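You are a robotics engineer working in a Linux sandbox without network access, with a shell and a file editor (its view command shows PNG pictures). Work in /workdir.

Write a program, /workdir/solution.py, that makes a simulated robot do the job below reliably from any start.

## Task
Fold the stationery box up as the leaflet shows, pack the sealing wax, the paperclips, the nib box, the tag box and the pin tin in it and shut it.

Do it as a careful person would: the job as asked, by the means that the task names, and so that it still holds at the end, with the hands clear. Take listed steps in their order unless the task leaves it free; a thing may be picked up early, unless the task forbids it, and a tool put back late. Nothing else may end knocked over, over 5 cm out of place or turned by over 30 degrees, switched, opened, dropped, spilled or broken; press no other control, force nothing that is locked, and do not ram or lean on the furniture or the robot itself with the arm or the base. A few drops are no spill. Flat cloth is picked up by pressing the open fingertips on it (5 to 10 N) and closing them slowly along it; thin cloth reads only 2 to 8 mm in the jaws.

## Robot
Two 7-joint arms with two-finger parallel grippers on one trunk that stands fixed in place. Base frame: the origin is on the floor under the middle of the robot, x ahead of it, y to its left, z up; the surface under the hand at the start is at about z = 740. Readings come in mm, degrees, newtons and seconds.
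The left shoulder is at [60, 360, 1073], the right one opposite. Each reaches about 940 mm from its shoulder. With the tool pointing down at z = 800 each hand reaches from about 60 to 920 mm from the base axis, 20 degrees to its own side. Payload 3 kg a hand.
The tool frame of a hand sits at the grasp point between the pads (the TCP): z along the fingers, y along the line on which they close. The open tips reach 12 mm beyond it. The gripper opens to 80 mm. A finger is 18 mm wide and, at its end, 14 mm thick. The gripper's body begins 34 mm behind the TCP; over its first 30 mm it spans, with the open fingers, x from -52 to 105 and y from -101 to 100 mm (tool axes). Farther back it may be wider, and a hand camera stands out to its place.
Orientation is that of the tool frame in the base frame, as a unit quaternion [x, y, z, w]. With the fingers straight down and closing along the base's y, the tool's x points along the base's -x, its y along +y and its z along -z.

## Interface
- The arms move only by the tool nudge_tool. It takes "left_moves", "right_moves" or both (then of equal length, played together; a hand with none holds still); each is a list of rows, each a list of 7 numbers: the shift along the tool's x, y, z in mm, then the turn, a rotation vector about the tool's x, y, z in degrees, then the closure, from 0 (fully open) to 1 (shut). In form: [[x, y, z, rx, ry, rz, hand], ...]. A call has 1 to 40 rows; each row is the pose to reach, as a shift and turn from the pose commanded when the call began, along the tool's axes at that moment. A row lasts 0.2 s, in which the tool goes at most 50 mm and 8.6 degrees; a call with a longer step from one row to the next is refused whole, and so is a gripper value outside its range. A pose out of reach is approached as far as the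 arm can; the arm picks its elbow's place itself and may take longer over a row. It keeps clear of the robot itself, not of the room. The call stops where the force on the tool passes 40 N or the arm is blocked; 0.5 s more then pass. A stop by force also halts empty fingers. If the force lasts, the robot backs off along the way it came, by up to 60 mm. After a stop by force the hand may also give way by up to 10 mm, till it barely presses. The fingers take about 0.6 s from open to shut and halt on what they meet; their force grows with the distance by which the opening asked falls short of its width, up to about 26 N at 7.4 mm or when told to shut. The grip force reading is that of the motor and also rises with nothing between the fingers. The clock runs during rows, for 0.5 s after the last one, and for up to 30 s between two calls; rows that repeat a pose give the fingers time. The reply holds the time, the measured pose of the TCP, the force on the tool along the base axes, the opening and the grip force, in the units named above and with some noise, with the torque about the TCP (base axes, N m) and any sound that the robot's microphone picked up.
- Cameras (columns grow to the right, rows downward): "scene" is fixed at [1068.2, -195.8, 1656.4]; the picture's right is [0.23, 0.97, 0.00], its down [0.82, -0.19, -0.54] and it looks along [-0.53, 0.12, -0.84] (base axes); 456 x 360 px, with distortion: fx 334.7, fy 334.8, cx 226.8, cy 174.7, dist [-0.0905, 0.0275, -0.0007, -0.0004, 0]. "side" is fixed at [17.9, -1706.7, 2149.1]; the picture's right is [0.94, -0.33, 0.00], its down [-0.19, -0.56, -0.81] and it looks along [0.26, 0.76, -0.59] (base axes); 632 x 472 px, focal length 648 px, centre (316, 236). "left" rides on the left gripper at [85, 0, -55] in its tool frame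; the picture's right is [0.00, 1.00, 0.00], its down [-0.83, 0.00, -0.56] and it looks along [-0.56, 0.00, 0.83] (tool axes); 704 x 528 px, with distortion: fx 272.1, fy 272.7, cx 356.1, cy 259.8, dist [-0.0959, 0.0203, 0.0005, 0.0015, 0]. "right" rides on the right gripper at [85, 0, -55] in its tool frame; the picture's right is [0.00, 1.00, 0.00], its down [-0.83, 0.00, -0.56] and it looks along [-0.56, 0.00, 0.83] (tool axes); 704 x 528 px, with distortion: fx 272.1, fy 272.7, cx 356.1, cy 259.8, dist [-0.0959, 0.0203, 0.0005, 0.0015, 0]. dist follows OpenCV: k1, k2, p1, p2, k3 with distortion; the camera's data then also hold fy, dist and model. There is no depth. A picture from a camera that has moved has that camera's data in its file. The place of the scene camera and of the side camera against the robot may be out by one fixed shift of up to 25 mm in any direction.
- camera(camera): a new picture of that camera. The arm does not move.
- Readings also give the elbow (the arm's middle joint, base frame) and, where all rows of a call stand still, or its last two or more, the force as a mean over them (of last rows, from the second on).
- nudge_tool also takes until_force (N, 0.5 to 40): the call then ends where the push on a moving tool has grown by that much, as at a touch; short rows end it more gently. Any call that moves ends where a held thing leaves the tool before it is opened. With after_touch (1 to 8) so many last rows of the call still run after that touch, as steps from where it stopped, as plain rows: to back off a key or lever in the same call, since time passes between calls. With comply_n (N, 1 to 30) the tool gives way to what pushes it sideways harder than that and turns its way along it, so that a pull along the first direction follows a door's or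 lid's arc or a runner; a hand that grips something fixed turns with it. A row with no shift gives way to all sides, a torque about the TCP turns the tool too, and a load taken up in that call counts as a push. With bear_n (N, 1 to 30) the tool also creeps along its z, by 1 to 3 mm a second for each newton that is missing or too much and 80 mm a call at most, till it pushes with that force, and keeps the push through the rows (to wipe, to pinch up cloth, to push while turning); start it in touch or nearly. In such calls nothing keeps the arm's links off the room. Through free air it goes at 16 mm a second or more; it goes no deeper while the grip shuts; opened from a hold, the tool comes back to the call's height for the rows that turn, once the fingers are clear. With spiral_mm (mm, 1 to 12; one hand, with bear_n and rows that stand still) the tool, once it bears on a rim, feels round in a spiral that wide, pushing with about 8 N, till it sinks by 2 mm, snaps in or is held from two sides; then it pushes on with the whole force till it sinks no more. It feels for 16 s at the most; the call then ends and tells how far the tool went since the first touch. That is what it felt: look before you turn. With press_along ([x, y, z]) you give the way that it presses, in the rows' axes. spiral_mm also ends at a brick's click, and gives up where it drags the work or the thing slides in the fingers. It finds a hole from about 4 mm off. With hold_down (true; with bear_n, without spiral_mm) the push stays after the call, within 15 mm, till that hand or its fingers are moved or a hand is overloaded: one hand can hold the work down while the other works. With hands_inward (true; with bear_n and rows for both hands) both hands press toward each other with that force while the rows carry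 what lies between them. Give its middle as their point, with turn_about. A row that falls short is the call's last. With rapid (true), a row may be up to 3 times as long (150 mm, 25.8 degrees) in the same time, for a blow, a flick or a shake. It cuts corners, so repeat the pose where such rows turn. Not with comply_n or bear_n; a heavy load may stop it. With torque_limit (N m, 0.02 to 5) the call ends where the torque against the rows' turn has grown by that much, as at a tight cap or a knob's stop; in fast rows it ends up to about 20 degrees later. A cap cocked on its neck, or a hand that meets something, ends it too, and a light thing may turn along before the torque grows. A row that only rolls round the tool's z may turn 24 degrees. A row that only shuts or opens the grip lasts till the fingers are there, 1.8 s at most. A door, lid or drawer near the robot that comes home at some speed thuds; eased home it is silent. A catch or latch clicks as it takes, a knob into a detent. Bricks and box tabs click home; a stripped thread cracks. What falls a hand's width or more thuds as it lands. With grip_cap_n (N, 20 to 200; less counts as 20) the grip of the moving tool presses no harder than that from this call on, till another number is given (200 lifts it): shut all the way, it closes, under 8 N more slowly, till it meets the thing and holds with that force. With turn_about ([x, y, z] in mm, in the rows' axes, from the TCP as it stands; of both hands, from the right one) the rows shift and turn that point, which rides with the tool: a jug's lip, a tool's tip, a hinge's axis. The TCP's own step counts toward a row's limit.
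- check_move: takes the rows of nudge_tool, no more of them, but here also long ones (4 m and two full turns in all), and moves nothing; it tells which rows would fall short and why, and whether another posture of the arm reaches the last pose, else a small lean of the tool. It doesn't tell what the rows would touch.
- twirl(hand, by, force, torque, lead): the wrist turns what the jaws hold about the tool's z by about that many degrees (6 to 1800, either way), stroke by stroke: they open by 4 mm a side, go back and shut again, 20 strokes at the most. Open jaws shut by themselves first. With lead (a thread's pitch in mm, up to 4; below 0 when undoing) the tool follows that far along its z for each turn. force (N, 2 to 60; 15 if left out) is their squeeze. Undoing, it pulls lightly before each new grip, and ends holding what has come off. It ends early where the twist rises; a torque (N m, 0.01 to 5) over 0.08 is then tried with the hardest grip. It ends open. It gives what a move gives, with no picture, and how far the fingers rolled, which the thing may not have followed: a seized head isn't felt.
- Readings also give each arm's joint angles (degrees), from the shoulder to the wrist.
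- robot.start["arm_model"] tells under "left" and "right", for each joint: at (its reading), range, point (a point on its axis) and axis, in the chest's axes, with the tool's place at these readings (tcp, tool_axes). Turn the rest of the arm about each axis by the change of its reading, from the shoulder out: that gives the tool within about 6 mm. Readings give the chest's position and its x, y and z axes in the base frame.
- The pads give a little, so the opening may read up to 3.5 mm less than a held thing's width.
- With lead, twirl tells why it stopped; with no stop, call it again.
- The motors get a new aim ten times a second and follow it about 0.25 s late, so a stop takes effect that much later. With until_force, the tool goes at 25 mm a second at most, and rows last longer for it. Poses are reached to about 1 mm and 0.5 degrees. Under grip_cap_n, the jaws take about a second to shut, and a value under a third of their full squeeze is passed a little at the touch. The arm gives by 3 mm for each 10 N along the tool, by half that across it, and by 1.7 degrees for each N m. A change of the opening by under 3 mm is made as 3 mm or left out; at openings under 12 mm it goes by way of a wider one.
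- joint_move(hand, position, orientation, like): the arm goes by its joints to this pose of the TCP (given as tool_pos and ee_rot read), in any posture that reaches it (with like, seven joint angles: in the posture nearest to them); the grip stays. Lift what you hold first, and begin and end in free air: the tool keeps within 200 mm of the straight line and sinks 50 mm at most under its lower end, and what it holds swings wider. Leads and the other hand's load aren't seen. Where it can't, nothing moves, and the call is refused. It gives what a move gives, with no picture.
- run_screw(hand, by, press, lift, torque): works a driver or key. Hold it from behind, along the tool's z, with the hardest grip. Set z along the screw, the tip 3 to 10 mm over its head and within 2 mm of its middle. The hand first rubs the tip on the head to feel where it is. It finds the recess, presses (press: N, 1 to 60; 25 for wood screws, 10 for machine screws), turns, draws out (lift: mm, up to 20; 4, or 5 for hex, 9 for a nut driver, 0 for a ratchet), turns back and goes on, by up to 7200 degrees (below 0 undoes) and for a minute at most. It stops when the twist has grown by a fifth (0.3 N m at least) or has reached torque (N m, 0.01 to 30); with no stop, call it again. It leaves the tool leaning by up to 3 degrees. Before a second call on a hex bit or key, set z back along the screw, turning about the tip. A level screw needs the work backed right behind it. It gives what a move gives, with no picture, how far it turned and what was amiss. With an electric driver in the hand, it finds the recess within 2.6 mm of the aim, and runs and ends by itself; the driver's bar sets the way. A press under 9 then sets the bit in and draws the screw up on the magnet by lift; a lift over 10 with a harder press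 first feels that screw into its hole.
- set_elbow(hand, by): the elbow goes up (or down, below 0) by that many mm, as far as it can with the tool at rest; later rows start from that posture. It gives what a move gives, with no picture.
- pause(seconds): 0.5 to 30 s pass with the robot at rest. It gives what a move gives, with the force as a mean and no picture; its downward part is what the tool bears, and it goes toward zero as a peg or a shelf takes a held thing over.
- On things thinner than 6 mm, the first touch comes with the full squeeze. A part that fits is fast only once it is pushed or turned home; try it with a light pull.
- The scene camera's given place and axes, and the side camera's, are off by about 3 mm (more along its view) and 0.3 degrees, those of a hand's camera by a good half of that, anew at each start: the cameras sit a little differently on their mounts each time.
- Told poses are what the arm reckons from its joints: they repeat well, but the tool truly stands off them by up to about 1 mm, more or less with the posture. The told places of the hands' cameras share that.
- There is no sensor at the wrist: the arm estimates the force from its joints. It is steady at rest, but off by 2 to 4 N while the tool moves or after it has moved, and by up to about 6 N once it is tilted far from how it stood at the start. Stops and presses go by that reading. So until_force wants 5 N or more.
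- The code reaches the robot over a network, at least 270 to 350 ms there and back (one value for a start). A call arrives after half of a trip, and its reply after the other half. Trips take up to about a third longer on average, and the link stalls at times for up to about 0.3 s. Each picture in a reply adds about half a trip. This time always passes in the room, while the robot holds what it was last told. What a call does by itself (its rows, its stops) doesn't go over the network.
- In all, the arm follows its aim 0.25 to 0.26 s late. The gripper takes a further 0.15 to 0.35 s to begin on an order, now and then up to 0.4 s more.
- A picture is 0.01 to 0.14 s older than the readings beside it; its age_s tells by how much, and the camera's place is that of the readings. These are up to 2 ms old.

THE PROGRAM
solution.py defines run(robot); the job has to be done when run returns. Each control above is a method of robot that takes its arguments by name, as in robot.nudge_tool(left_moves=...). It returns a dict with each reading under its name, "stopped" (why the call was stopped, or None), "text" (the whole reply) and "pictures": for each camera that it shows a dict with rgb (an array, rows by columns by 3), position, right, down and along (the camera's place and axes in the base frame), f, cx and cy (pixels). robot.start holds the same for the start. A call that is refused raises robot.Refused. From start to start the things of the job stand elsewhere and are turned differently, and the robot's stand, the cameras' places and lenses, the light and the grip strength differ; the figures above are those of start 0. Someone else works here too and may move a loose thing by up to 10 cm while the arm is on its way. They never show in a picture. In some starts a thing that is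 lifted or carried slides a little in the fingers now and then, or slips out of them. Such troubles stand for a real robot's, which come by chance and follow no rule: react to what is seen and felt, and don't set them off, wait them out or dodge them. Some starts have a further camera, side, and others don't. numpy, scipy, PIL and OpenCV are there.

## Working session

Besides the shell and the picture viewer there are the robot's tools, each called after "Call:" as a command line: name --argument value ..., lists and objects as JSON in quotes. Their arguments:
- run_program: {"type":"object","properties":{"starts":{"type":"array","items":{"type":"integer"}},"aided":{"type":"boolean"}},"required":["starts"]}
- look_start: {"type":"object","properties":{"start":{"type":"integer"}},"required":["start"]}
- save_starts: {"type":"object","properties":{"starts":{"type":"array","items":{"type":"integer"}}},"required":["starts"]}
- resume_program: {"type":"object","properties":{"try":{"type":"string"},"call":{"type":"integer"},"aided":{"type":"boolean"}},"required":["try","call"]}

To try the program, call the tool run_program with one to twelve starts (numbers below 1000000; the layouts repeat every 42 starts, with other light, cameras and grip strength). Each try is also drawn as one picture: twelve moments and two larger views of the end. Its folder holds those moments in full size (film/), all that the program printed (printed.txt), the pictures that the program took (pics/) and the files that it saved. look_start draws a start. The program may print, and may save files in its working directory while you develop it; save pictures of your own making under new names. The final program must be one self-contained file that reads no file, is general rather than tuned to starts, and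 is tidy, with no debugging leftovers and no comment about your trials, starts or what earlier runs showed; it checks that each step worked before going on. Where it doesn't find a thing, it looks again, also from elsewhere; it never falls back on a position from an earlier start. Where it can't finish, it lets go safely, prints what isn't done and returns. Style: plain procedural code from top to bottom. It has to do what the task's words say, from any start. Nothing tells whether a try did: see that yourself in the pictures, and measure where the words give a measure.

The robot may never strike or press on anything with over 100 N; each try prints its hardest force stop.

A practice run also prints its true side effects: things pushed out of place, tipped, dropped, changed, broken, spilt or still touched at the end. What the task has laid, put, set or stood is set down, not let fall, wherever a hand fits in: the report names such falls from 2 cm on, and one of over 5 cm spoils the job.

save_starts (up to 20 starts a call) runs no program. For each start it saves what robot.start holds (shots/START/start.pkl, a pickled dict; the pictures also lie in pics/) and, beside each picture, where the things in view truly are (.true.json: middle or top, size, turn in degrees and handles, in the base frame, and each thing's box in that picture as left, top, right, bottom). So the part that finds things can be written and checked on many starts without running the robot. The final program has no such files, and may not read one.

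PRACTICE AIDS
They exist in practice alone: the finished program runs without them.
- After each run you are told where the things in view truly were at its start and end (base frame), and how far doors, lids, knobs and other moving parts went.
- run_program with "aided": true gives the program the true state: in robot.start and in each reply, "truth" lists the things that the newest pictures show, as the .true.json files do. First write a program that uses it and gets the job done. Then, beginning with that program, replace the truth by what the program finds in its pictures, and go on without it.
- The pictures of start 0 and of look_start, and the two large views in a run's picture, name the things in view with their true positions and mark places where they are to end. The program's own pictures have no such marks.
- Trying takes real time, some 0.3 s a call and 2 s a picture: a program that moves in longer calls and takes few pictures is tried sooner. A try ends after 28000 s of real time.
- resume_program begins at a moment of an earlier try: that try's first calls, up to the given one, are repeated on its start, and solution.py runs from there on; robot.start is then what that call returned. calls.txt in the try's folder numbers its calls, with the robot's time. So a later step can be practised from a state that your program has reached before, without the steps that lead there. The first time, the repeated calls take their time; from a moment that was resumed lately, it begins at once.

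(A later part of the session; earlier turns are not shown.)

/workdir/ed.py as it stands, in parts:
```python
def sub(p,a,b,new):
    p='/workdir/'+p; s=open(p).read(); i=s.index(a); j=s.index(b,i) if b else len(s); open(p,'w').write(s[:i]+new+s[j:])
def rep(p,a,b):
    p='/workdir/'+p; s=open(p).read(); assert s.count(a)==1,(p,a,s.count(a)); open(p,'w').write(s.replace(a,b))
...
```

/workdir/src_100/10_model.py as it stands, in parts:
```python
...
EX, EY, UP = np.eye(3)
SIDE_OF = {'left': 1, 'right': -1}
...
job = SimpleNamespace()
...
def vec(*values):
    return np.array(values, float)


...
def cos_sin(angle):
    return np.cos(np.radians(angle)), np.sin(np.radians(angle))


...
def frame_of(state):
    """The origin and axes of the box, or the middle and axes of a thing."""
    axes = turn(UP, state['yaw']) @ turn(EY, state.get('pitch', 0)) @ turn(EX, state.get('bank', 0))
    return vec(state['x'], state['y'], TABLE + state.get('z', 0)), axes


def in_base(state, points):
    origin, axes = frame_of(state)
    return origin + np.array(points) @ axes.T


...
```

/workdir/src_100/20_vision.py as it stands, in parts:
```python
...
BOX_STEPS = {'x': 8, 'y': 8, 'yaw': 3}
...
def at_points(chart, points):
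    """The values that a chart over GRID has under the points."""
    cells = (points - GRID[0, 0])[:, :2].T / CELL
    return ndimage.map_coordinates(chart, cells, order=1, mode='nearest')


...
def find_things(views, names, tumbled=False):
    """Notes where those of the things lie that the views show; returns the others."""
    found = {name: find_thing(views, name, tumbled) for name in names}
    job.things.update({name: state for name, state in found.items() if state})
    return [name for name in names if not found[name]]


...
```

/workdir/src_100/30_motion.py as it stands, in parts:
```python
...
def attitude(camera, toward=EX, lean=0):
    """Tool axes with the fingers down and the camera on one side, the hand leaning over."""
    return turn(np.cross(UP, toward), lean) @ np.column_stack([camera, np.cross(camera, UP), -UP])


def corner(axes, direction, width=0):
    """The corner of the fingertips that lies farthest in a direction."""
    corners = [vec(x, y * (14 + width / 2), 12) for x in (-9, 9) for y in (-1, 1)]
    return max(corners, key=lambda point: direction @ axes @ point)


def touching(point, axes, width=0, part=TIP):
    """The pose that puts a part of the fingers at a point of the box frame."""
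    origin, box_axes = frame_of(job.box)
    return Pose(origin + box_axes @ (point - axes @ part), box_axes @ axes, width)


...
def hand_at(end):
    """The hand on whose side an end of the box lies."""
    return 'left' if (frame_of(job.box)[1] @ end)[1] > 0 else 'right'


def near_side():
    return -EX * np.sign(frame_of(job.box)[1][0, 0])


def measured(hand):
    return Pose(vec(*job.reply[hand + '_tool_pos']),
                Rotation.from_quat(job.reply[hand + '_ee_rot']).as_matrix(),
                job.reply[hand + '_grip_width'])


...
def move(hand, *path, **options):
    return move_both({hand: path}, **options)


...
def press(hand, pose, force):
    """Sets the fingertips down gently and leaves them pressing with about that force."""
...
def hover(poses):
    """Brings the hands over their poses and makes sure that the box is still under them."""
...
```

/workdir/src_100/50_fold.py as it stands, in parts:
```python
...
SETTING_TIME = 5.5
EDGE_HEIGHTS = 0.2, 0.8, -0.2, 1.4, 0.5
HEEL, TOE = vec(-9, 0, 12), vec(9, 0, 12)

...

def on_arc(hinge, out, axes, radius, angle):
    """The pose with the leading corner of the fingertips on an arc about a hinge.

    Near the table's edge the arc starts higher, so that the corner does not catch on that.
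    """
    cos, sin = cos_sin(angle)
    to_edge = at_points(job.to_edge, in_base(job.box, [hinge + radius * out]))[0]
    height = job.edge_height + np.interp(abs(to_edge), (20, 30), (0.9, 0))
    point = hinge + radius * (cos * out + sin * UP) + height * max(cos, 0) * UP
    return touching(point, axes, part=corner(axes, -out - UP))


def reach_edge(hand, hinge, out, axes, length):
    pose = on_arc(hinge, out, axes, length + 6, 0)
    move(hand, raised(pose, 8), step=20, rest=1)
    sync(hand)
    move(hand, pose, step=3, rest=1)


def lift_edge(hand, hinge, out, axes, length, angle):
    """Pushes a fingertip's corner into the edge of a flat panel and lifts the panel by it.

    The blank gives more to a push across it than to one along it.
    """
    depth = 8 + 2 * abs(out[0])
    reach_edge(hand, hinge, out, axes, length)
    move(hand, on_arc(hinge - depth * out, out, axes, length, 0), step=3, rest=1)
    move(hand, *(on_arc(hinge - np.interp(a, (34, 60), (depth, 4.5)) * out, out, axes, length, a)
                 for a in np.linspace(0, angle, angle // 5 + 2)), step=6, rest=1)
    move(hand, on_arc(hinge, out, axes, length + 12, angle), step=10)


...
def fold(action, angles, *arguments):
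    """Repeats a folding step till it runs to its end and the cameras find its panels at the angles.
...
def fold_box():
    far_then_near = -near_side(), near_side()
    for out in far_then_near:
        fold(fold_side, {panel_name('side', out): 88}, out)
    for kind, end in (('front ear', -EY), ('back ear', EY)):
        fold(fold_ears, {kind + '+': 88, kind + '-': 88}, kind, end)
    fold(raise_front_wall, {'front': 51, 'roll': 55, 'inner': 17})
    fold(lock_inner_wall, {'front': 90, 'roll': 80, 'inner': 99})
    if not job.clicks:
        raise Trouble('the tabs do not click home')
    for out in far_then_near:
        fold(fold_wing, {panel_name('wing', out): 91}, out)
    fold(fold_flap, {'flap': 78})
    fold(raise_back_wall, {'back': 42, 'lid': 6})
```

```bash
cd /workdir; cat src/30_motion.py; cat src/90_run.py
```

```text
# ------------------------------------------------------------------ motion

TIP = vec(0, 0, 12)
GRIP_FORCE = 25
HOME_POSTURE = vec(5, -4, 10, 133, 0, 51, 15)


def attitude(camera, toward=EX, lean=0):
    """Tool axes with the fingers down and the camera on one side, the hand leaning over."""
    return turn(np.cross(UP, toward), lean) @ np.column_stack([camera, np.cross(camera, UP), -UP])


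def corner(axes, direction, width=0):
    """The corner of the fingertips that lies farthest in a direction."""
    corners = [vec(x, y * (14 + width / 2), 12) for x in (-9, 9) for y in (-1, 1)]
    return max(corners, key=lambda point: direction @ axes @ point)


def touching(point, axes, width=0, part=TIP):
    """The pose that puts a part of the fingers at a point of the box frame."""
    origin, box_axes = frame_of(job.box)
    return Pose(origin + box_axes @ (point - axes @ part), box_axes @ axes, width)


def standing(point, axes, width):
    """The pose that stands the fingertips on the flat card around a point."""
    lowest = (axes @ (corner(axes, -UP, width) - TIP))[2]
    return touching(point + (CARD - lowest) * UP, axes, width)


def raised(pose, by):
    return pose._replace(position=pose.position + by * UP)


def above(pose, height):
    return raised(pose, max(0, TABLE + height - pose.position[2]))


def hand_at(end):
    """The hand on whose side an end of the box lies."""
    return 'left' if (frame_of(job.box)[1] @ end)[1] > 0 else 'right'


def near_side():
    return -EX * np.sign(frame_of(job.box)[1][0, 0])


def measured(hand):
    return Pose(vec(*job.reply[hand + '_tool_pos']),
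                Rotation.from_quat(job.reply[hand + '_ee_rot']).as_matrix(),
                job.reply[hand + '_grip_width'])


def sync(*hands):
    """Takes the measured poses as the commanded ones; the hands must be free of load."""
    for hand in hands:
        job.aim[hand] = measured(hand)._replace(width=job.aim[hand].width)


def poses_along(hand, path, step):
    """Poses about a step apart along the path. Quick moves ease into each of its poses.

    In a half turn the camera goes round the outside, as the wrist cannot turn it inward.
    """
    poses, start = [], job.aim[hand]
    for end in path:
        way = end.position - start.position
        twist = Rotation.from_matrix(end.axes @ start.axes.T).as_rotvec(degrees=True)
        halfway = turn(twist, 0.5) @ start.axes
        if np.linalg.norm(twist) > 120 and SIDE_OF[hand] * halfway[1, 0] < -0.5:
            twist -= 360 * unit(twist)
        count = int(max(np.linalg.norm(way) / step, np.linalg.norm(twist) / min(step, 8))) + 1
        paces = [1] * count
        if step >= 15 and np.linalg.norm(way) > 5:
            paces[-1:] = 0.55, 0.27, 0.13, 0.05
        poses += [Pose(start.position + part * way, turn(twist, part) @ start.axes, end.width)
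                  for part in np.cumsum(paces) / count]
        start = end
    return poses


def row_to(pose, start):
    shift = start.axes.T @ (pose.position - start.position)
    twist = Rotation.from_matrix(start.axes.T @ pose.axes).as_rotvec(degrees=True)
    return [float(value) for value in (*shift, *twist, max(1 - pose.width / 80, 0))]


def move_both(paths, step=44, rest=0, **options):
    """Moves the hands along their paths; returns whether a touch that was felt for ended it."""
    tracks = {hand: poses_along(hand, path, step) for hand, path in paths.items()}
    count = max(map(len, tracks.values())) + rest
    for first in range(0, count, 40):
        part = {hand: (poses + count * poses[-1:])[first:min(first + 40, count)]
                for hand, poses in tracks.items()}
        rows = {hand + '_moves': [row_to(pose, job.aim[hand]) for pose in poses]
                for hand, poses in part.items()}
        try:
            job.reply = job.robot.nudge_tool(**rows, **options)
        except job.robot.Refused as refusal:
            raise Trouble(refusal) from None
        job.aim.update({hand: poses[-1] for hand, poses in part.items()})
        job.clicks += job.reply['text'].count('click')
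        why = job.reply['stopped'] or ('out of reach' if 'out of reach' in job.reply['text'] else '')
        if why:
            sync(*SIDE_OF)
            if 'as much as was asked' in why:
                return True
            wait(1)
            raise (Slip if 'left the tool' in why else Trouble)(why)
    return False


def move(hand, *path, **options):
    return move_both({hand: path}, **options)


def squeeze(hand, pose, **options):
    """Moves a hand that has card in its fingers while the other hand holds the box down.

    Card that gives way ends the move and the other hand's push, so both are taken up again.
    """
    holding = job.aim[other(hand)]
    for _ in range(4):
        try:
            return move(hand, pose, **options)
        except Slip:
            move(other(hand), holding, step=1.5)
    raise Trouble('the fingers keep losing their hold')


def set_width(hand, width):
    """Opens or shuts the fingers, going on if springy card ends the call early."""
    for _ in range(3):
        try:
            move(hand, job.aim[hand]._replace(width=width), rest=3)
            return measured(hand).width
        except Trouble:
            continue
    raise Trouble('the fingers are blocked')


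def wait(seconds):
    job.reply = job.robot.pause(seconds=seconds)
    job.clicks += job.reply['text'].count('click')


def attempt(action, *arguments):
    """Does a step and tells whether it ran to its end."""
    try:
        action(*arguments)
    except Trouble as trouble:
        print(f'A step broke off: {trouble}.')
        return False
    return True


def press(hand, pose, force):
    """Sets the fingertips down gently and leaves them pressing with about that force."""
    move(hand, raised(pose, 4), step=30, rest=1)
    sync(hand)
    unloaded, depth = job.reply[hand + '_force'][2], force / 2.5
    for _ in range(3):
        move(hand, raised(pose, -depth), step=1.5, rest=1)
        missing = force - (job.reply[hand + '_force'][2] - unloaded)
        if abs(missing) < 3:
            break
        depth += np.clip(missing / 2.4, -4, 4)
    if abs(measured(hand).position[2] - pose.position[2]) > 4:
        raise Trouble('the fingers did not land on the card')


def lower(hand, pose):
    """Comes down to the pose, feeling for what is in the way; tells how far it stayed over it."""
    move(hand, raised(pose, 5), step=5, until_force=11)
    move(hand, pose, step=2, until_force=11)
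    return job.aim[hand].position[2] - pose.position[2]


def let_go(hand):
    set_width(hand, measured(hand).width + 7)
    move(hand, raised(job.aim[hand], 30), step=8)


def release(hand):
    """Lets go of the card, or sets a thing down on what lies under it, if the hand holds either."""
    if job.aim[hand].width == 0 and measured(hand).width > 1.5:
        if measured(hand).width > 14:
            lower(hand, raised(job.aim[hand], TABLE + 16 - job.aim[hand].position[2]))
        let_go(hand)


def other(hand):
    return 'left' if hand == 'right' else 'right'


def home_of(hand, clear_of=None):
    """A pose from which the camera overlooks the work, out of the way of the other hand's pose."""
    side = SIDE_OF[hand]
    out = max(230, side * clear_of.position[1] + 350) if clear_of else 230
    return Pose(vec(540, side * out, TABLE + 265), attitude(-EX), 80)


def over_the_box():
    return np.vstack(solids_of('box', job.box))[:, 2].max() - TABLE + 35


def passing_height(start, end):
    """A height at which the fingers, and a thing in them, pass over the box on this way."""
    corners = np.vstack(solids_of('box', job.box))
    gaps = np.linalg.norm((corners[:, None] - np.linspace(start, end, 20))[..., :2], axis=2)
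    return corners[gaps.min(axis=1) < 125, 2].max(initial=TABLE + 20) - TABLE + 35


def go_home():
    """Empties the hands and lifts them clear to their homes; a hand far out comes in last."""
    for hand in SIDE_OF:
        release(hand)
    for rise in (max(130, over_the_box()), 230, 265):
        high = {hand: above(job.aim[hand], rise) for hand in SIDE_OF}
        try:
            move_both({hand: [pose] if abs(pose.position[1]) > 300 else [pose, home_of(hand)]
                       for hand, pose in high.items()})
            move_both({hand: [home_of(hand)] for hand in SIDE_OF})
            break
        except Trouble:
            continue
    else:
        raise Trouble('the hands cannot get clear')
    for hand in SIDE_OF:
        if np.abs(job.reply[hand + '_joint angles'] - HOME_POSTURE).max() > 25:
            job.reply = job.robot.joint_move(
                hand=hand, position=home_of(hand).position.tolist(), like=HOME_POSTURE.tolist(),
                orientation=Rotation.from_matrix(home_of(hand).axes).as_quat().tolist())
    sync(*SIDE_OF)


def hover(poses):
    """Brings the hands over their poses and makes sure that the box is still under them."""
    move_both({hand: [above(pose, 100)] for hand, pose in poses.items()})
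    sync(*poses)
    before = frame_of(job.box)[0]
    look()
    if np.linalg.norm(frame_of(job.box)[0] - before) > 15:
        raise Trouble('the box has moved')


# ------------------------------------------------------------------ the job

def begin(robot):
    job.robot, job.reply = robot, robot.start
    job.aim = {hand: measured(hand) for hand in SIDE_OF}
    job.table_tint, job.mount, job.things, job.packed = {}, {}, {}, set()
    job.clicks, job.rolled, job.least_room = 0, False, -CARD_GIVES
    job.box = dict.fromkeys(BOX_STEPS, 0)
    move_both({hand: [job.aim[hand]] for hand in SIDE_OF}, grip_cap_n=GRIP_FORCE)


def run(robot):
    begin(robot)
    stages = {'finding the things': find_everything, 'placing the blank': place_blank,
              'folding the box': fold_box, 'packing it': pack_things, 'shutting it': shut_box}
    try:
        for what, stage in list(stages.items()):
            stage()
            del stages[what]
        print('The box is folded, packed and shut.')
    except (Trouble, robot.Refused) as trouble:
        print(f"Stopped, because {trouble}. Not done: {', '.join(stages)}.")
        with suppress(Trouble, robot.Refused):
            go_home()
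```

```bash
cd /workdir; cat src/60_pack.py; cat src/40_things.py
```

```text
# ---------------------------------------------------- packing and shutting

# In the order of packing: the thing's axis along which it is gripped, how far beyond the middle
# of the box it goes, and its y in the front row and in the back row.
PLACES = {
    'tag box': (1, 45, (-25, 29)),
    'pin tin': (1, 43, (-38, 42)),
    'sealing wax': (1, -37, (0, 4)),
    'nib box': (0, -36, (-43, 47)),
    'paperclips': (0, -34, (-41, 45)),
}


def toward_lid(name):
    return in_box(frame_of(job.things[name])[0])[1]


def packing_plan():
    """The place for each thing. Things from behind the lid go in the front row."""
    rows = {}
    for pair in (('tag box', 'pin tin'), ('nib box', 'paperclips')):
        rows.update(zip(sorted(pair, key=toward_lid), (1, 0)))
    rows['sealing wax'] = rows['nib box']
    return {name: -x * near_side() + ys[rows[name]] * EY + (CARD + THINGS[name][2] / 2) * UP
            for name, (_, x, ys) in PLACES.items()}


def can_pack(hand, name):
    grip = best_grip(hand, name, PLACES[name][:1])
    return is_level(name) and grip.room > job.least_room and grip.pose.axes[2, 2] < -0.999


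def pack(hand, name, place):
    """Brings the thing in over the hand's own end of the box and sets it down on the floor."""
    own_end = EY if hand == hand_at(EY) else -EY
    axes = frame_of(job.box)[1] @ attitude(near_side() if name == 'sealing wax' else own_end)
    obstacles = obstacles_to(name)
    pick(hand, name, PLACES[name][:1])
    start = job.aim[hand]
    load = (solids_of(name, job.things[name])[0] - start.position) @ start.axes @ axes.T
    positions = [in_base(job.box, place + by * EY) - load.mean(axis=0) for by in (0, -2, 2, -4, 4)]
    end = Pose(max(positions, key=lambda at: min(room_between([at + load], obstacles), 3.5)), axes, 0)
    if abs(in_box(start.position)[:2]).max() > SIDE_X:
        gate = end._replace(position=in_base(job.box, place * EX + 145 * own_end))
        height = passing_height(start.position, gate.position)
        carry(hand, above(start, height), above(gate, height), above(end, 84))
    else:
        height = 50 if start.axes[:, 0] @ axes[:, 0] > 0.9 else 95
        carry(hand, above(start, height), above(end, height))
    if lower(hand, end) > 15:
        raise Trouble(f'the {name} does not go down into its place')
    check_load(hand)
    let_go(hand)
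    job.packed.add(name)


def is_packed(name, place):
    """Whether the thing was set down and lies at its place, clear of where wings and flap go."""
    corners = in_box(solids_of(name, job.things[name])[0])
    return (name in job.packed and is_level(name) and abs(corners.mean(axis=0) - place).max() < 7.5
            and abs(corners[:, 0]).max() < 89 and corners[:, 1].min() > -68)


def pack_things():
    plan = packing_plan()
    for _ in range(24):
        left = [name for name, place in plan.items() if not is_packed(name, place)]
        if not left:
            return
        inside = [name for name in left if abs(toward_lid(name)) < WALL_Y]
        name = max(inside, key=lambda name: job.things[name]['z']) if inside else left[0]
        hand = hand_at((toward_lid(name) - WALL_Y) * EY)
        handle(hand, name, room_for_folding(job.box), plan[name])
    raise Trouble(f'the {left[0]} is not in its place in the box')


def on_flap(lid, flap, radius):
    """The pose that pushes on the flap's outer face while the back wall stands upright."""
    point = on_lid(90, lid, LID_LENGTH, 0) + turn(EX, 90 + lid + flap) @ vec(0, radius, -CARD / 2)
    return touching(point, attitude(-EY, -EY, 28), part=HEEL)


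def shut_lid():
    """One hand brings the lid over and presses it shut; the other tucks the flap in."""
    hand, helper = hand_at(EY), hand_at(-EY)
    hover({helper: on_side_wall(), hand: behind_lid(14, 1, 160)})
    pinch(helper, on_side_wall())
    move(hand, behind_lid(*LID_WAY[1]))
    move(hand, *(behind_lid(*place) for place in LID_WAY[2:]), behind_lid(90, 40, 135), step=9)
    set_width(helper, 24)
    waiting = touching(vec(0, -150, 85), attitude(-EY, -EY, 28))
    clear = job.aim[helper].position - 35 * job.aim[helper].axes[:, 2]
    move(helper, job.aim[helper]._replace(position=clear), waiting, step=20)
    move(hand, behind_lid(90, 55, 125), behind_lid(90, 65, 108), behind_lid(90, 71, 95), step=5)
    look({'back': 90, 'lid': 70})
    move_both({hand: [behind_lid(90, 71, 95)], helper: [on_flap(71, 55, 28)]}, step=12)
    move(helper, on_flap(71, 90, 24), on_flap(71, 110, 24), step=3)
    move_both({hand: [behind_lid(90, lid, 95) for lid in range(72, 80)],
               helper: [on_flap(lid, 181 - lid, 24) for lid in range(72, 80)]}, step=4, rest=1)
    move(helper, touching(vec(0, -100, 66), attitude(-EY, -EY, 28)), step=5)
    move_both({hand: [behind_lid(90, lid, 95) for lid in (84, 88, 91, 94.5)]}, step=2.5)
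    wait(SETTING_TIME)
    move(hand, raised(job.aim[hand], 20), step=4)


def shut_box():
    look_from_home()
    for _ in range(4):
        attempt(shut_lid)
        job.box.update(back=60, lid=30)
        go_home()
        wait(3)
        look({'back': 88, 'lid': 90})
        if job.box['back'] + job.box['lid'] > 172:
            return
    raise Trouble('the lid does not stay shut')


# ---------------------------------------------------- things and the table

SHOULDERS = {hand: vec(60, 360 * side, 1073) for hand, side in SIDE_OF.items()}
EASY_REACH = 770
TRAVEL_HEIGHT = 220
CARD_GIVES = 4

# Kept free around the blank: spans toward the robot and toward the lid.
LANES = ((-300, -45), (-100, 200)), ((-45, 45), (-310, 365)), ((45, 190), (-175, 365))


def from_shoulder(hand, points):
    return (points - SHOULDERS[hand]) * vec(1, 1, 0)


def within_reach(hand, pose):
    """Whether the arm reaches the pose with the palm and the camera clear of the table."""
    wrist = (pose.position - SHOULDERS[hand]) @ pose.axes - vec(0, 0, 210)
    stretch = np.hypot(np.hypot(*wrist[:2]) - 88, wrist[2])
    return stretch < 712 and np.vstack(hand_solids(pose)[2:])[:, 2].min() > TABLE + 14


def survey(ahead=0):
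    """Views of the whole table from three poses of each hand."""
    views = []
    for x, y, z, outward in ((480, 250, 350, False), (600, 260, 300, True), (520, 230, 265, False)):
        move_both({hand: [Pose(vec(x + ahead, 60 + side * y, TABLE + z),
                               attitude(side * EY if outward else -EX), 80)]
                   for hand, side in SIDE_OF.items()}, rest=1)
        views += [take_view(hand) for hand in SIDE_OF]
    return views


def find_everything():
    for ahead in (0, -60, 30):
        views = survey(ahead)
        try:
            find_blank(views)
        except Trouble as trouble:
            print(f'Looking again: {trouble}.')
            continue
        find_table(views)
        find_things(views, THINGS)
        if len(job.things) == len(THINGS):
            return
    raise Trouble('the blank or one of the things cannot be found')


def look_from_home(expected=None):
    """Measures the box and the loose things, from further poses if one is not in view."""
    go_home()
    missing = find_things(look(expected), [name for name in THINGS if name not in job.packed])
    if missing:
        missing = find_things(survey(), missing)
        go_home()
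    if missing:
        raise Trouble(f'the {missing[0]} cannot be found')


def look_down(hand, name):
    """Measures, from three poses around the hand's place, how the thing and its neighbours lie."""
    spot, views = job.aim[hand].position, []
    for ahead, outward in ((55, 0), (-30, -130), (-30, 140)):
        position = vec(spot[0] + ahead, spot[1] + SIDE_OF[hand] * outward, TABLE + TRAVEL_HEIGHT)
        reach = from_shoulder(hand, position)
        position += unit(reach) * np.clip(np.linalg.norm(reach), 340, EASY_REACH - 20) - reach
        pose = Pose(position, attitude(-EX), 80)
        move_both({hand: [above(job.aim[hand], TRAVEL_HEIGHT), pose],
                   other(hand): [home_of(other(hand), pose)]}, rest=1)
        views.append(take_view(hand))
    if abs(in_box(spot)[:2]).max() < 130:
        measure_box(views)
    find_things(views, [neighbour for neighbour, state in job.things.items()
                        if np.linalg.norm((frame_of(state)[0] - spot)[:2]) < 130])
    if find_things(views, [name], tumbled=True):
        look_from_home()


def room_for_hand(pose, obstacles, closing=0):
    """How far the hand keeps from the obstacles as it comes straight down to the pose and closes."""
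    solids = zip(hand_solids(pose), hand_solids(raised(pose, 150)),
                 hand_solids(pose._replace(width=pose.width - closing)))
    return room_between(map(np.vstack, solids), obstacles)


def reaching(hand, point, camera):
    """Tool axes for a point on the table: upright, or leaning back if the point is far off."""
    reach = from_shoulder(hand, point)
    inward = -camera @ unit(reach)
    lean = max(np.linalg.norm(reach) - EASY_REACH, 0) / 3.3 / max(abs(inward), 0.1)
    return attitude(camera, camera, np.sign(inward) * min(lean, 34))


def best_grip(hand, name, ways):
    """The best grip on a thing, with the fingers closing along one of those of its axes."""
    middle, thing_axes = frame_of(job.things[name])
    corners, obstacles = solids_of(name, job.things[name])[0], obstacles_to(name)
    if name == 'pin tin':
        cameras, shares = [turn(UP, angle) @ EX for angle in range(0, 360, 10)], [0]
    else:
        cameras = [sign * unit(np.cross(UP, thing_axes[:, way])) for way in ways for sign in (1, -1)
                   if abs(thing_axes[2, way]) < 0.8]
        shares = [0, 0.5, -0.5]
    grips = [Grip(-np.inf, -np.inf, 0, None)]
    for camera, share, spare in product(cameras, shares, (14, 7)):
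        axes = reaching(hand, middle, camera)
        size, span = np.ptp(corners @ axes[:, 1]), np.ptp(corners @ camera)
        comfort = camera @ unit(vec(-1, SIDE_OF[hand], 0))
        if comfort < -0.26 or size + spare > 80:
            continue
        tips = middle + share * (span - 28) * camera + (9 * abs(axes[2, 0]) - 5) * UP
        pose = Pose(tips - axes @ TIP, axes, size + spare)
        if not within_reach(hand, pose):
            continue
        room = room_for_hand(pose, obstacles, spare - 2)
        askew = abs(thing_axes[2] @ np.round(thing_axes.T @ axes[:, 1]))
        score = (20 * min(room, 2) + 5 * min(room, 8) + 10 * comfort + 3 * spare
                 - 60 * abs(axes[2, 0]) - 50 * abs(share) - size / 4 - 40 * askew)
        grips.append(Grip(score, room, size, pose))
    return max(grips, key=lambda grip: grip.score)


def is_level(name):
    return abs(frame_of(job.things[name])[1][2, 2]) > 0.99


def stands_on_edge(name):
    """Whether the thing stands on a narrow side outside the box."""
    middle, axes = frame_of(job.things[name])
    return abs(axes[2, 2]) < 0.3 and abs(in_box(middle)[:2]).max() > SIDE_X


def come_over(hand, pose):
    move_both({hand: [above(job.aim[hand], TRAVEL_HEIGHT), above(pose, TRAVEL_HEIGHT)],
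               other(hand): [home_of(other(hand), pose)]})


def pick(hand, name, ways):
    """Comes down over the thing, looking at it on the way, and grips it."""
    grip = best_grip(hand, name, ways)
    come_over(hand, grip.pose._replace(width=80))
    for height in (55, 40):
        sync(hand)
        state = fit_thing([take_view(hand)], name, [job.things[name]])
        if not state or np.linalg.norm(frame_of(state)[0] - frame_of(job.things[name])[0]) > 12:
            raise Trouble(f'the {name} has moved')
        job.things[name] = state
        grip = best_grip(hand, name, ways)
        if grip.room < job.least_room - 2:
            raise Trouble(f'there is no room for the fingers beside the {name}')
        move(hand, raised(grip.pose, height))
    if lower(hand, grip.pose) > 5:
        job.least_room = min(grip.room + 2, 1)
        raise Trouble(f'a finger met something beside the {name}')
    sizes = vec(grip.size) if is_level(name) else vec(grip.size, *THINGS[name])
    if abs(set_width(hand, 0) + 1 - sizes).min() > 4:
        set_width(hand, grip.pose.width)
        raise Trouble(f'the {name} is not square in the fingers')


def carry(hand, *path):
    move_both({hand: path, other(hand): [home_of(other(hand), path[-1])]}, step=36)
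    sync(hand)
    check_load(hand)


def check_load(hand):
    if measured(hand).width < 14:
        raise Trouble('a thing has slipped from the fingers')


def put_aside(hand, name, busy):
    """Carries the thing low over the table to the nearest free place within easy reach."""
    radius = np.hypot(*THINGS[name][:2]) / 2
    reach = np.linalg.norm(from_shoulder(hand, GRID), axis=2)
    lacking = np.max([radius + 12 - distance_to(busy), radius + 20 - job.to_edge,
                      radius + 30 - distance_to(footprint(others_than(name))),
                      130 - job.to_obstacle, 380 - reach, reach + 40 - EASY_REACH,
                      150 - SIDE_OF[hand] * GRID[..., 1], np.zeros(reach.shape)], axis=0)
    way = np.linalg.norm(GRID - frame_of(job.things[name])[0], axis=2)
    place = GRID.reshape(-1, 3)[np.argmin(50 * lacking + way)] + THINGS[name][2] / 2 * UP
    pick(hand, name, (0, 1, 2))
    start = job.aim[hand]
    end = start._replace(position=start.position + place - frame_of(job.things[name])[0])
    hanging = 0 if is_level(name) else 35
    height = passing_height(start.position, end.position) + hanging
    carry(hand, above(raised(start, 10), height), above(end, height), raised(end, 20 + hanging))
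    lower(hand, end)
    let_go(hand)


def shove(hand, name):
    """Slides the thing under the fingertips to where it is easier to grip, or tips it off its edge."""
    def openness(way):
        to_edge, to_stand = (at_points(chart, corners + 20 * way).min()
                             for chart in (job.to_edge, job.to_obstacle))
        reach = np.linalg.norm(from_shoulder(hand, middle + 20 * way))
        return 0.1 * to_edge + 0.4 * min(to_stand, 110) - max(reach, EASY_REACH) + sum(
            min(room_between([corners + by * way], obstacles), 25) for by in (6, 12, 20))

    middle, axes = frame_of(job.things[name])
    corners, obstacles = solids_of(name, job.things[name])[0], obstacles_to(name)
    top = corners[:, 2].max()
    if stands_on_edge(name):
        ways = [sign * unit(axes[:, 2] * vec(1, 1, 0)) for sign in (1, -1)]
        behind, depth, stroke = 36, 7, 48
    else:
        ways = [turn(UP, angle) @ EX for angle in range(0, 360, 15)]
        behind, depth, stroke = 5, top - middle[2], 25
    way = max(ways, key=openness)
    cameras = -unit(from_shoulder(hand, middle)), -EX, SIDE_OF[hand] * EY
    poses = [Pose(vec(*middle[:2], top + 9 * abs(tool[2, 0])) - tool @ TIP - behind * way, tool, 0)
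             for tool in (reaching(hand, middle, camera) for camera in cameras)]
    pose = max(poses, key=lambda pose: (within_reach(hand, pose), room_for_hand(pose, obstacles)))
    job.least_room = -CARD_GIVES
    come_over(hand, pose)
    move(hand, raised(pose, 35))
    lower(hand, raised(pose, -depth))
    pressing = raised(job.aim[hand], -2)
    move(hand, pressing, pressing._replace(position=pressing.position + stroke * way), step=2,
         until_force=16)


def handle(hand, name, busy, place=None):
    """Packs the thing, puts it aside or shoves it, whichever can be done; then looks at it."""
    job.packed.discard(name)
    if place is not None and can_pack(hand, name):
        attempt(pack, hand, name, place)
    elif best_grip(hand, name, (0, 1, 2)).room > job.least_room and not stands_on_edge(name):
        attempt(put_aside, hand, name, busy)
    else:
        attempt(shove, hand, name)
    release(hand)
    look_down(hand, name)


def room_for_folding(state):
    """The cells that the card and the hands take up while a blank in that place is folded."""
    flat = {key: state[key] for key in BOX_STEPS}
    lanes = [in_base(flat, [x * near_side() + y * EY for x, y in product(*spans)]) for spans in LANES]
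    return footprint(lanes) | (distance_to(footprint(solids_of('box', flat))) < 35)


def make_room(busy):
    """Puts aside the things that lie in the busy cells."""
    for _ in range(16):
        names = [name for name, state in job.things.items()
                 if (footprint(solids_of(name, state)) & busy).any()]
        if not names:
            return
        name = max(names, key=lambda name: abs(job.things[name]['y']))
        handle('left' if job.things[name]['y'] > 0 else 'right', name, busy)
        go_home()
    raise Trouble('there is no room to fold the box')
```

```bash
cd /workdir; cat src/45_blank.py; cat m_edge4.py; cat lifts2.py; cat dev.py; cat ed.py
```

```text
# -------------------------------------------------------- placing the blank

DRAG_POINTS = np.array([(0., -65., 0.), (0., 210., 0.)])
TRAIL = 600


def support(state, points):
    """How far points of the blank are from the table's edge, as far as that matters."""
    return np.minimum(at_points(job.to_edge, in_base(state, points)), 55)


def room_round(state):
    return job.to_obstacle[footprint(solids_of('box', state))].min()


def working_place():
    """Where the blank lies square between the arms, well on the table and in the open."""
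    def cost(state):
        least = support(state, [(x, y, 0) for x in (-SIDE_X, SIDE_X) for y in (-180, 300)]).min()
        return (abs(state['x'] - 570) + 5 * abs(state['yaw'] - square) + 10 * max(25 - least, 0)
                + 1.5 * (55 - least) * (state['x'] < 630) + 3 * max(80 - room_round(state), 0))

    square = 180 * round(job.box['yaw'] / 180)
    return min(({'x': x, 'y': -70 * cos_sin(square)[0], 'yaw': square + askew}
                for x in range(500, 700, 10) for askew in range(-8, 9, 2)), key=cost)


def dragged(state, end, way):
    """The states that the blank goes through in a drag: it follows like a trailer of length TRAIL."""
    states = []
    for _ in range(5):
        point = in_base(state, DRAG_POINTS[end]) + way / 5
        sideways = way / 5 @ frame_of(state)[1][:, 0]
        yaw = state['yaw'] + np.degrees(sideways / TRAIL) * (-1 if end else 1)
        x, y, _ = point - turn(UP, yaw) @ DRAG_POINTS[end]
        state = {'x': x, 'y': y, 'yaw': yaw}
        states.append(state)
    return states


def next_stroke(state, goal):
    """The drag that gains most and keeps the blank on the table and in the open; None at the goal."""
    ways = in_base(goal, DRAG_POINTS) - in_base(state, DRAG_POINTS)
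    to_lid = frame_of(state)[1][:, 1]
    best, stroke = -np.inf, None
    for end, longest, veer in product((0, 1), (170, 100, 50), (0, 15, -15, 30, -30)):
        length = np.linalg.norm(ways[end])
        way = turn(UP, veer) @ ways[end] * longest / max(length, longest)
        course = dragged(state, end, way)
        gain = (length - np.linalg.norm(ways[end] - way) + 0.4 * way @ to_lid * (1 if end else -1)
                + 10 * support(course[-1], DRAG_POINTS).min()
                + 20 * min(15, *map(room_round, course)))
        if length > 10 and gain > best:
            spots = [DRAG_POINTS[end] + aside * EX for aside in (0, 25, -25, 50, -50, 70, -70)]
            best, stroke = gain, (spots[np.argmax(np.minimum(support(state, spots), 35))], way, course)
    return stroke


def swept_to(goal):
    """The cells that the blank sweeps on its way to the goal."""
    states = [job.box]
    for _ in range(12):
        stroke = next_stroke(states[-1], goal)
        if not stroke:
            break
        states += stroke[2]
    return footprint([solid for state in states[1:] for solid in solids_of('box', state)])


def drag(point, way, course):
    """Drags a point of the blank under a lightly pressing fingertip, allowing for its slip."""
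    hand = hand_at(point)
    stance = point, attitude(near_side(), unit(near_side() + unit(point)), 15), 0
    hover({hand: standing(*stance), other(hand): home_of(other(hand), standing(*stance))})
    press(hand, standing(*stance), 8)
    move(hand, job.aim[hand]._replace(position=job.aim[hand].position + 1.12 * way), step=9, rest=1)
    job.box = course[-1]


def place_blank():
    goal = working_place()
    for _ in range(20):
        make_room(room_for_folding(goal) | (distance_to(swept_to(goal)) < 15))
        stroke = next_stroke(job.box, goal)
        if not stroke:
            return
        attempt(drag, *stroke)
        look_from_home()
    raise Trouble('the blank does not slide into place')


def main():
    look_from_home()
    hand, holder = hand_at(-EY), hand_at(EY)
    stance = 50 * EY, attitude(EY, EY, 12), 80
    job.edge_height=.2
    hinge,out,length,axes=-131*EY,-EY,52.5,attitude(-EY, near_side(), 16)
    def at(depth,a): return on_arc(hinge-depth*out,out,axes,length,a)
    hover({holder: standing(*stance), hand: at(0,0)})
    press(holder, standing(*stance), 23)
    def cz():
        m=measured(hand); return in_box(m.position+m.axes@corner(axes,-out-UP))[1:]
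    def F(h=hand): return np.round(frame_of(job.box)[1].T@job.reply[h+'_force']).astype(int)
    def ang():
        s=true_state(D.fresh); return [s.get(k) for k in('front','roll','inner')]
    def state(): return f'{cz()} {F()} H{F(holder)} {ang()}'
    for n in (2,3,4,5,6,7,8):
        try:
            reach_edge(hand,hinge,out,axes,length)
            move(hand,at(8,0),step=3,rest=1); s0=state()
            if n==2: take_view(hand); look()
            move(hand,*(at(8,4.615*k) for k in range(n)),step=6,rest=1)
            print('EXP',n,s0,'->',state())
            a=4.615*(n-1)
            move(hand,at(-10,a),on_arc(hinge,out,axes,length+6,16),on_arc(hinge,out,axes,length-8,16),step=8)
            print('EXP   left',ang())
            move(hand,on_arc(hinge,out,axes,length-8,1),step=3,rest=1)
            move(hand,on_arc(hinge,out,axes,length-8,12),step=8)
        except Trouble as e:
            print('EXP',n,str(e)[:70])
            move(hand,at(-10,12),step=6)
            move(holder,raised(job.aim[holder],10)); sync(hand,holder); look()
            press(holder, standing(*stance), 23)
    go_home()
import sys,glob,re,collections
rows=[]
for pat in sys.argv[1].split(','):
  for d in sorted(glob.glob('/workdir/runs/'+pat)):
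    try: A=open(d+'/log.txt').read().split('\n')
    except OSError: continue
    L=[l for l in A if re.match(r'  \d',l)]
    g=lambda l:re.search(r'\[(\S+) (\S+) (\S+)\] F\[ *(\S+) +(\S+) +(\S+)\].*\|(.*)',l)
    for i,l in enumerate(L):
        if 'lift_edge>reach_edge' in L[i-1] and '>lift_edge' in l:
            p,a,b=g(L[i-1]),g(l),g(L[i+1]); F=lambda m:max(abs(int(m[4])),abs(int(m[5])))
            x,y=float(a[1]),float(a[2]); kind='front' if y<-150 else 'flap' if y>300 else 'wing' if y>200 else 'side'
            ang=max([float(w.split('=')[1]) for w in b[7].split() if '=' in w]+[0])
            stop='lift_edge>wait' in L[i+1] or 'lift_edge>wait' in L[i+2]
            rows.append((kind,d[-12:],float(p[3]),int(p[6]),float(a[3]),F(a),int(a[6]),F(b),ang,stop))
if __name__=='__main__':
  for kind in ('side','wing','flap','front'):
    R=[r for r in rows if r[0]==kind]; bad=[r for r in R if r[8]<20]
    print(kind,len(R),'bad',len(bad),'F hist ok',sorted(collections.Counter(r[5] for r in R if r[8]>=20).items()))
    for r in bad: print('   ',r[1:])
  print([(r[4],r[5],r[6]) for r in rows if r[0]=='front' and r[8]>=20])


# ======================= practice-only hooks
import pickle, base64, time, sys, traceback
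np.set_printoptions(suppress=True,linewidth=200,formatter={'float_kind':lambda x:f'{x:.1f}'})
D=SimpleNamespace(thing={},n=0,truth={},fresh={},looks=[],states={},pics=[],taken=0)
def print(*a):
    with open('log.txt','a') as f: f.write(' '.join(map(str,a))+'\n')
KNOWN={'stops so far'}|{h+k for h in SIDE_OF for k in('_tool_pos','_ee_rot','_force','_still pressing with','_mean force','_moment','_grip_width','_grip_force','_joint angles','_elbow'," joints allow a turn about the tool's z of")}|{'t','chest position','chest axes'}
NAMES={'left side':'side-','right side':'side+','left front ear':'front ear-','right front ear':'front ear+','left back ear':'back ear-','right back ear':'back ear+','front wall':'front','wall top':'roll','inner wall':'inner','back wall':'back','lid':'lid','lid flap':'flap','left lid wing':'wing-','right lid wing':'wing+'}
def short(k): return {'front ear+':'fe+','front ear-':'fe-','back ear+':'be+','back ear-':'be-'}.get(k,k)
def fmt(s): return ' '.join(f'{short(k)}={v:.0f}' if k not in('x','y','yaw','z') else f'{v:.1f}' for k,v in s.items())
def true_state(tr):
    tr={t['name'].replace('stationery box ',''):t for t in tr.values()}; s={}
    if 'stationery box' in tr:
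        c=np.array(tr['stationery box']['centre'][:2]); P={'back wall':(0,81.5),'front wall':(0,-81.5),'left side':(-96.5,0),'right side':(96.5,0)}
        a=np.array([(0,0)]+[P[n] for n in P if n in tr],float); b=np.array([c]+[tr[n]['pivot'][:2] for n in P if n in tr],float); a0=a-a.mean(0);b0=b-b.mean(0)
        yaw=np.degrees(np.arctan2((a0[:,0]*b0[:,1]-a0[:,1]*b0[:,0]).sum(),(a0*b0).sum())) if len(a)>2 else tr['stationery box']['yaw']
        c=b.mean(0)-turn(UP,yaw)[:2,:2]@a.mean(0); s={'x':c[0],'y':c[1],'yaw':yaw}
        if tr['stationery box']['tilt']: s['tilt']=tr['stationery box']['tilt']
    s.update({NAMES[n]:tr[n]['now'] for n in NAMES if n in tr}); return s
class Proxy:
    def __init__(s,r): s.r=r; s.start=r.start; s.Refused=r.Refused; s.last={}
    def __getattr__(s,name):
        def call(**k):
            r=getattr(s.r,name)(**k); D.n+=1
            tr={t['name']:t for t in r.get('truth') or []}; D.truth.update(tr)
            if name=='camera': D.fresh.update(tr); D.pics.append(D.taken); D.taken+=1; return r
            if name=='check_move': return r
            D.fresh=dict(tr); D.pics=[]
            with open('joints.txt','a') as f: f.write(f"{D.n} {[r[h+k_] for k_ in('_joint angles','_elbow','_tool_pos') for h in SIDE_OF]}\n")
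            fr=[f for f in traceback.extract_stack()[:-1] if f.name not in('move','move_both','call','<genexpr>')][-2:]
            line=f"  {D.n} {r['t']:.0f}s {'>'.join(f.name for f in fr)}"
            for h in SIDE_OF:
                f=np.array(r[h+'_force'])
                if (h+'_moves' in k or name=='pause' or np.linalg.norm(f)>32) and hasattr(job,'box'):
                    o,A=frame_of(job.box); R=Rotation.from_quat(r[h+'_ee_rot']).as_matrix()
                    line+=f" |{h[0]} {A.T@(r[h+'_tool_pos']+12*R[:,2]-o)} F{np.round(A.T@f).astype(int)}"+(f" w{r[h+'_grip_width']:.0f}" if r[h+'_grip_width']>1 else '')+(f" g{r[h+'_grip_force']:.0f}" if fr[-1].name=='set_width' else '')
            st=true_state(tr); ch={k_:v for k_,v in st.items() if abs(v-s.last.get(k_,0))>=1.5}
            if {'x','y','yaw'}&set(ch): ch={**{k_:st[k_] for k_ in('x','y','yaw')},**ch}
            s.last.update(ch); print(line,'|',fmt(ch))
            for n in THINGS:
                if n not in tr: continue
                c=np.array(tr[n]['centre']); h=min(SIDE_OF,key=lambda h:np.linalg.norm(c-r[h+'_tool_pos'])); R=Rotation.from_quat(r[h+'_ee_rot']).as_matrix()
                held=np.linalg.norm(c-r[h+'_tool_pos'])<40 and r[h+'_grip_force']>8 and r[h+'_grip_width']>10
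                now=np.array([*(R.T@(c-r[h+'_tool_pos']) if held else c-[0,0,TABLE]),tr[n]['tilt']]); was=D.thing.get(n)
                if was and was[0]==held and abs(now-was[1]).max()<2.5: continue
                if was: print('   ~' if was[0]==held else '   =',D.n,n,'held' if held else 'free',now,*(['was',was[1]] if was[0]==held else []))
                D.thing[n]=held,now
            extra=[l for l in r['text'].split('\n') if l.split(':')[0] not in KNOWN]
            if extra: print('   !',D.n,[e[:230] for e in extra])
            return r
        return call
def wrap(name):
    def deco(f):
        g=globals()[name]; globals()[name]=lambda *a,**k:f(g,*a,**k)
    return deco
@wrap('take_view')
def _(g,hand):
    v=g(hand); v.k=D.taken-1; v.w=measured(hand).width; return v
def keep(kind,views,**k):
    D.looks.append(dict(kind=kind,n=D.n,pics=[v.k for v in views],widths=[v.w for v in views],truth=dict(D.fresh),tint=job.table_tint,mount=job.mount,**k)); pickle.dump(D.looks,open('looks.pkl','wb'))
@wrap('measure_box')
def _(g,views,expected=None,*a):
    before=dict(job.box); st=true_state(D.fresh); t=time.process_time()
    keep('box',views,before=before,expected=expected,true=st)
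    try: r=g(views,expected,*a)
    except Trouble as e:
        print('LOOK failed',e); r=None
        if not USE_TRUTH: raise
    keys=['x','y','yaw',*(expected or {})]
    err={k:(job.box[k]-st[k]+180)%360-180 for k in keys if k in st and k in job.box}
    print(f"LOOK {D.n} {fmt({k:job.box.get(k,0) for k in keys})}"+(f" ERR {fmt(err)}" if err else ''),f'{time.process_time()-t:.1f}s')
    if USE_TRUTH: job.box={**job.box,**(expected or {}),**{k:v for k,v in st.items() if k!='tilt' and(abs(v)>3 or k in job.box)}}
    return r
@wrap('find_things')
def _(g,views,names,tumbled=False):
    keep('things',views,names=list(names),box=dict(job.box),things=dict(job.things),tumbled=tumbled)
    old={n:dict(s) for n,s in job.things.items()}; t0=time.process_time(); r=g(views,names,tumbled); o=[]
    for n in names:
        if n in r: o.append(n+' MISSING'); continue
        s=job.things[n]; t=D.fresh.get(n); c,A=frame_of(s); tilt=np.degrees(np.arccos(min(abs(A[2,2]),1)))
        e=t and np.array([*(c-t['centre']),tilt-min(t['tilt'],180-t['tilt'])])
        if tumbled or n not in old or np.hypot(s['x']-old[n]['x'],s['y']-old[n]['y'])>6 or (t and abs(e).max()>4): o.append(f"{n} {in_box(c)} yaw{(s['yaw']-job.box['yaw'])%180:.0f} tilt{tilt:.0f}"+(f' err{e}' if t else ''))
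    if o: print('SEEN' if tumbled else 'THINGS',D.n,'; '.join(o),f'{time.process_time()-t0:.1f}s')
    return r
@wrap('look_down')
def _(g,*a,**k):
    r=g(*a,**k); mark('down'); return r
for _n in ('pack','put_aside','shove'):
    @wrap(_n)
    def _(g,hand,name,*a,_n=_n):
        print('DO',D.n,_n,hand,name,in_box(frame_of(job.things[name])[0])); return g(hand,name,*a)
def mark(tag):
    print('MARK',D.n,f"{job.reply['t']:.0f}s",tag,*[np.round(job.reply[h+'_joint angles']).astype(int)[[0,2,4]] for h in SIDE_OF])
    D.states[D.n]={k:(np.float16(v) if isinstance(v,np.ndarray) and v.size>1000 and v.dtype!=bool else v) for k,v in vars(job).items() if k not in('robot','reply','aim')}
    D.states[D.n]['aim']={h:tuple(p) for h,p in job.aim.items()}
    D.states[D.n]=pickle.loads(pickle.dumps(D.states[D.n]))
    pickle.dump(D.states,open('states.pkl','wb'))
@wrap('look_from_home')
def _(g,*a,**k):
    r=g(*a,**k); mark([f.name for f in traceback.extract_stack()][-3]); return r
_run=run
def run(robot):
    try:
        if RESUME is None and 'main' not in globals(): return _run(Proxy(robot))
        p=Proxy(robot)
        if RESUME:
            import zlib
            D.n,st=pickle.loads(zlib.decompress(base64.b64decode(RESUME)))
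            if 'left_tool_pos' not in p.start: p.start=p.pause(seconds=.5)
            for n_,s_ in st['things'].items(): s_['z']=max(s_['z'],THINGS[n_][2]/2)
        begin(p)
        if RESUME:
            vars(job).update({k:(np.float64(v) if isinstance(v,np.ndarray) and v.dtype==np.float16 else v) for k,v in st.items()}); job.aim={h:Pose(*v) for h,v in job.aim.items()}
        main()
    except Exception: print(traceback.format_exc())
def sub(p,a,b,new):
    p='/workdir/'+p; s=open(p).read(); i=s.index(a); j=s.index(b,i) if b else len(s); open(p,'w').write(s[:i]+new+s[j:])
def rep(p,a,b):
    p='/workdir/'+p; s=open(p).read(); assert s.count(a)==1,(p,a,s.count(a)); open(p,'w').write(s.replace(a,b))
M,V,MO,T,B,F,P,R=['src/'+n+'.py' for n in '10_model 20_vision 30_motion 40_things 45_blank 50_fold 60_pack 90_run'.split()]
```

```bash
cd /workdir; cat > /tmp/e1.py <<'EOF'
import sys; sys.path.insert(0,'/workdir')
from ed import *
rep(F,"EDGE_HEIGHTS = 0.2, 0.8, -0.2, 1.4, 0.5\n","EDGE_HEIGHTS = 0, 0.4, -0.3, 0.8, 0\nEDGE_PUSH = 11.5\n")
sub(F,"def on_arc(","def reach_edge(",'''def feel_table(end, y):
    """Finds at what height a hand reads the table, as it has to meet the thin edge of the card."""
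    hand, axes = hand_at(end), attitude(end, near_side(), 15)
    pose = touching(y * EY, axes, part=corner(axes, -end - UP))
    hover({hand: pose})
    press(hand, pose, 6)
    job.level[hand] = np.clip(measured(hand).position[2] - pose.position[2], -1.5, 1.5)


def on_arc(hinge, out, axes, radius, angle):
    """The pose with the leading corner of the fingertips on an arc about a hinge.

    The arc starts on the table, or just over it where the corner might catch on the table's edge.
    """
    cos, sin = cos_sin(angle)
    to_edge = at_points(job.to_edge, in_base(job.box, [hinge + radius * out]))[0]
    height = (job.level[hand_at(hinge * EY)] + job.edge_height
              + np.interp(abs(to_edge), (20, 30), (0.2, -0.7)))
    point = hinge + radius * (cos * out + sin * UP) + height * max(cos, 0) * UP
    return touching(point, axes, part=corner(axes, -out - UP))


''')
sub(F,"def lift_edge(","    move(hand, *(on_arc(hinge - np.interp",'''def lift_edge(hand, hinge, out, axes, length, angle):
    """Pushes a fingertip's corner into the edge of a flat panel and lifts the panel by it."""
    reach_edge(hand, hinge, out, axes, length)
    unloaded, depth = vec(*job.reply[hand + '_force']), 6
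    move(hand, on_arc(hinge - depth * out, out, axes, length, 0), step=3, rest=1)
    push = (job.reply[hand + '_force'] - unloaded) @ frame_of(job.box)[1] @ out
    depth += np.clip((EDGE_PUSH - push) / 1.6, 0, 6)
    move(hand, on_arc(hinge - depth * out, out, axes, length, 0), step=3, rest=1)
''')
rep(F,"    far_then_near = -near_side(), near_side()\n    for out in far_then_near:\n        fold(fold_side","    far_then_near = -near_side(), near_side()\n    for end, y in ((-EY, -195), (EY, 335)):\n        fold(feel_table, {}, end, y)\n    for out in far_then_near:\n        fold(fold_side")
rep(R,"    job.box = dict.fromkeys(BOX_STEPS, 0)\n","    job.box, job.level = dict.fromkeys(BOX_STEPS, 0), dict.fromkeys(SIDE_OF, 0)\n")
rep(T,"if find_things(views, [name], tumbled=True):","if find_things(views, [name], tumbled=name not in job.packed):")
EOF
python3 /tmp/e1.py; ./build.py; grep -n "FLAP_Y\|FLAP_LENGTH" src/10_model.py | head; sed -n '/^def find_things/,/^def /p;/^def fit_thing/,/^def /p' src/20_vision.py; grep -h "lift_edge" runs/101_start229*/log.txt | head -12
```

```text
36:FLAP_Y, FLAP_LENGTH = 282.7, 40.3
def fit_thing(views, name, guesses, tumbled=False):
    """The state, near one of the guesses, in which the views show the thing; else None.

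    If it may have tumbled, it is also tried on top of another thing, on its edge and aslant.
    """
    def propped(trial):
        sunk = solids_of(name, guesses[0])[0][:, 2].min() - solids_of(name, trial)[0][:, 2].min()
        return {**trial, 'z': trial['z'] + max(sunk, 0)}

    def covering(trial):
        return overlap(views, evidence, name, propped(trial))

    evidence = [thing_evidence(view, name, frame_of(guesses[0])[0]) for view in views]
    state = climb(covering, guesses, FLAT_STEPS, FINE_SCALES)
    if tumbled:
        stacked = {**state, 'z': state['z'] + 19}
        on_edge = [{**state, 'bank': 90, 'yaw': yaw} for yaw in (0, 60, 120)]
        aslant = [{**stacked, 'pitch': pitch, 'bank': bank}
                  for pitch in (-45, 0, 45) for bank in (-60, 0, 60)]
        for rivals, steps in (([stacked, *on_edge], FLAT_STEPS), (aslant, TUMBLED_STEPS)):
            rival = propped(climb(covering, rivals, steps, FINE_SCALES))
            crowded = room_between(solids_of(name, state), obstacles_to(name)) < -4
            state = rival if crowded or covering(rival) > 1.07 * covering(state) else state
    least = 0.5 if name == 'pin tin' else 0.9
    coloured = overlap(views, [np.float32(image > least) for image in evidence], name, state)
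    visible = overlap(views, [np.float32(image != 0) for image in evidence], name, state)
    return state if coloured > 0.15 * visible + 10 else None


def find_thing(views, name, tumbled):
def find_things(views, names, tumbled=False):
    """Notes where those of the things lie that the views show; returns the others."""
    found = {name: find_thing(views, name, tumbled) for name in names}
    job.things.update({name: state for name, state in found.items() if state})
    return [name for name in names if not found[name]]


def measure_box(views, expected=None):
  111 215s lift_edge>reach_edge |l [-159.4 -52.4 12.4] F[ 1 -1  0] | 
  112 217s lift_edge>reach_edge |l [-160.0 -52.3 3.4] F[0 0 2] | 
  113 220s fold_up>lift_edge |l [-149.2 -55.7 4.3] F[-13  -3   0] | 561.0 72.8 -177.1
  114 222s fold_up>lift_edge |l [-139.4 -55.7 31.2] F[-10  -4   0] | side-=36
  115 225s fold_up>lift_edge |l [-155.7 -52.3 36.9] F[ 2 -1 -1] | side-=13
  135 275s lift_edge>reach_edge |l [161.0 -52.7 13.7] F[1 0 0] | 
  136 277s lift_edge>reach_edge |l [160.2 -52.9 5.4] F[ 1 -1  1] | 
  137 279s fold_up>lift_edge |l [148.4 -54.9 5.1] F[13 -4  4] | 567.2 72.8 -178.1
  138 282s fold_up>lift_edge |l [139.5 -55.0 30.8] F[ 9 -4 -1] | side+=32
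  139 283s fold_up>lift_edge |l [154.6 -54.0 39.0] F[ 0 -1  0] | side+=11
  198 458s lift_edge>reach_edge |l [-12.7 -198.2 12.0] F[-1  0  1] | 
  199 460s lift_edge>reach_edge |l [-13.4 -198.8 4.0] F[ 0 -1  2] | 
```

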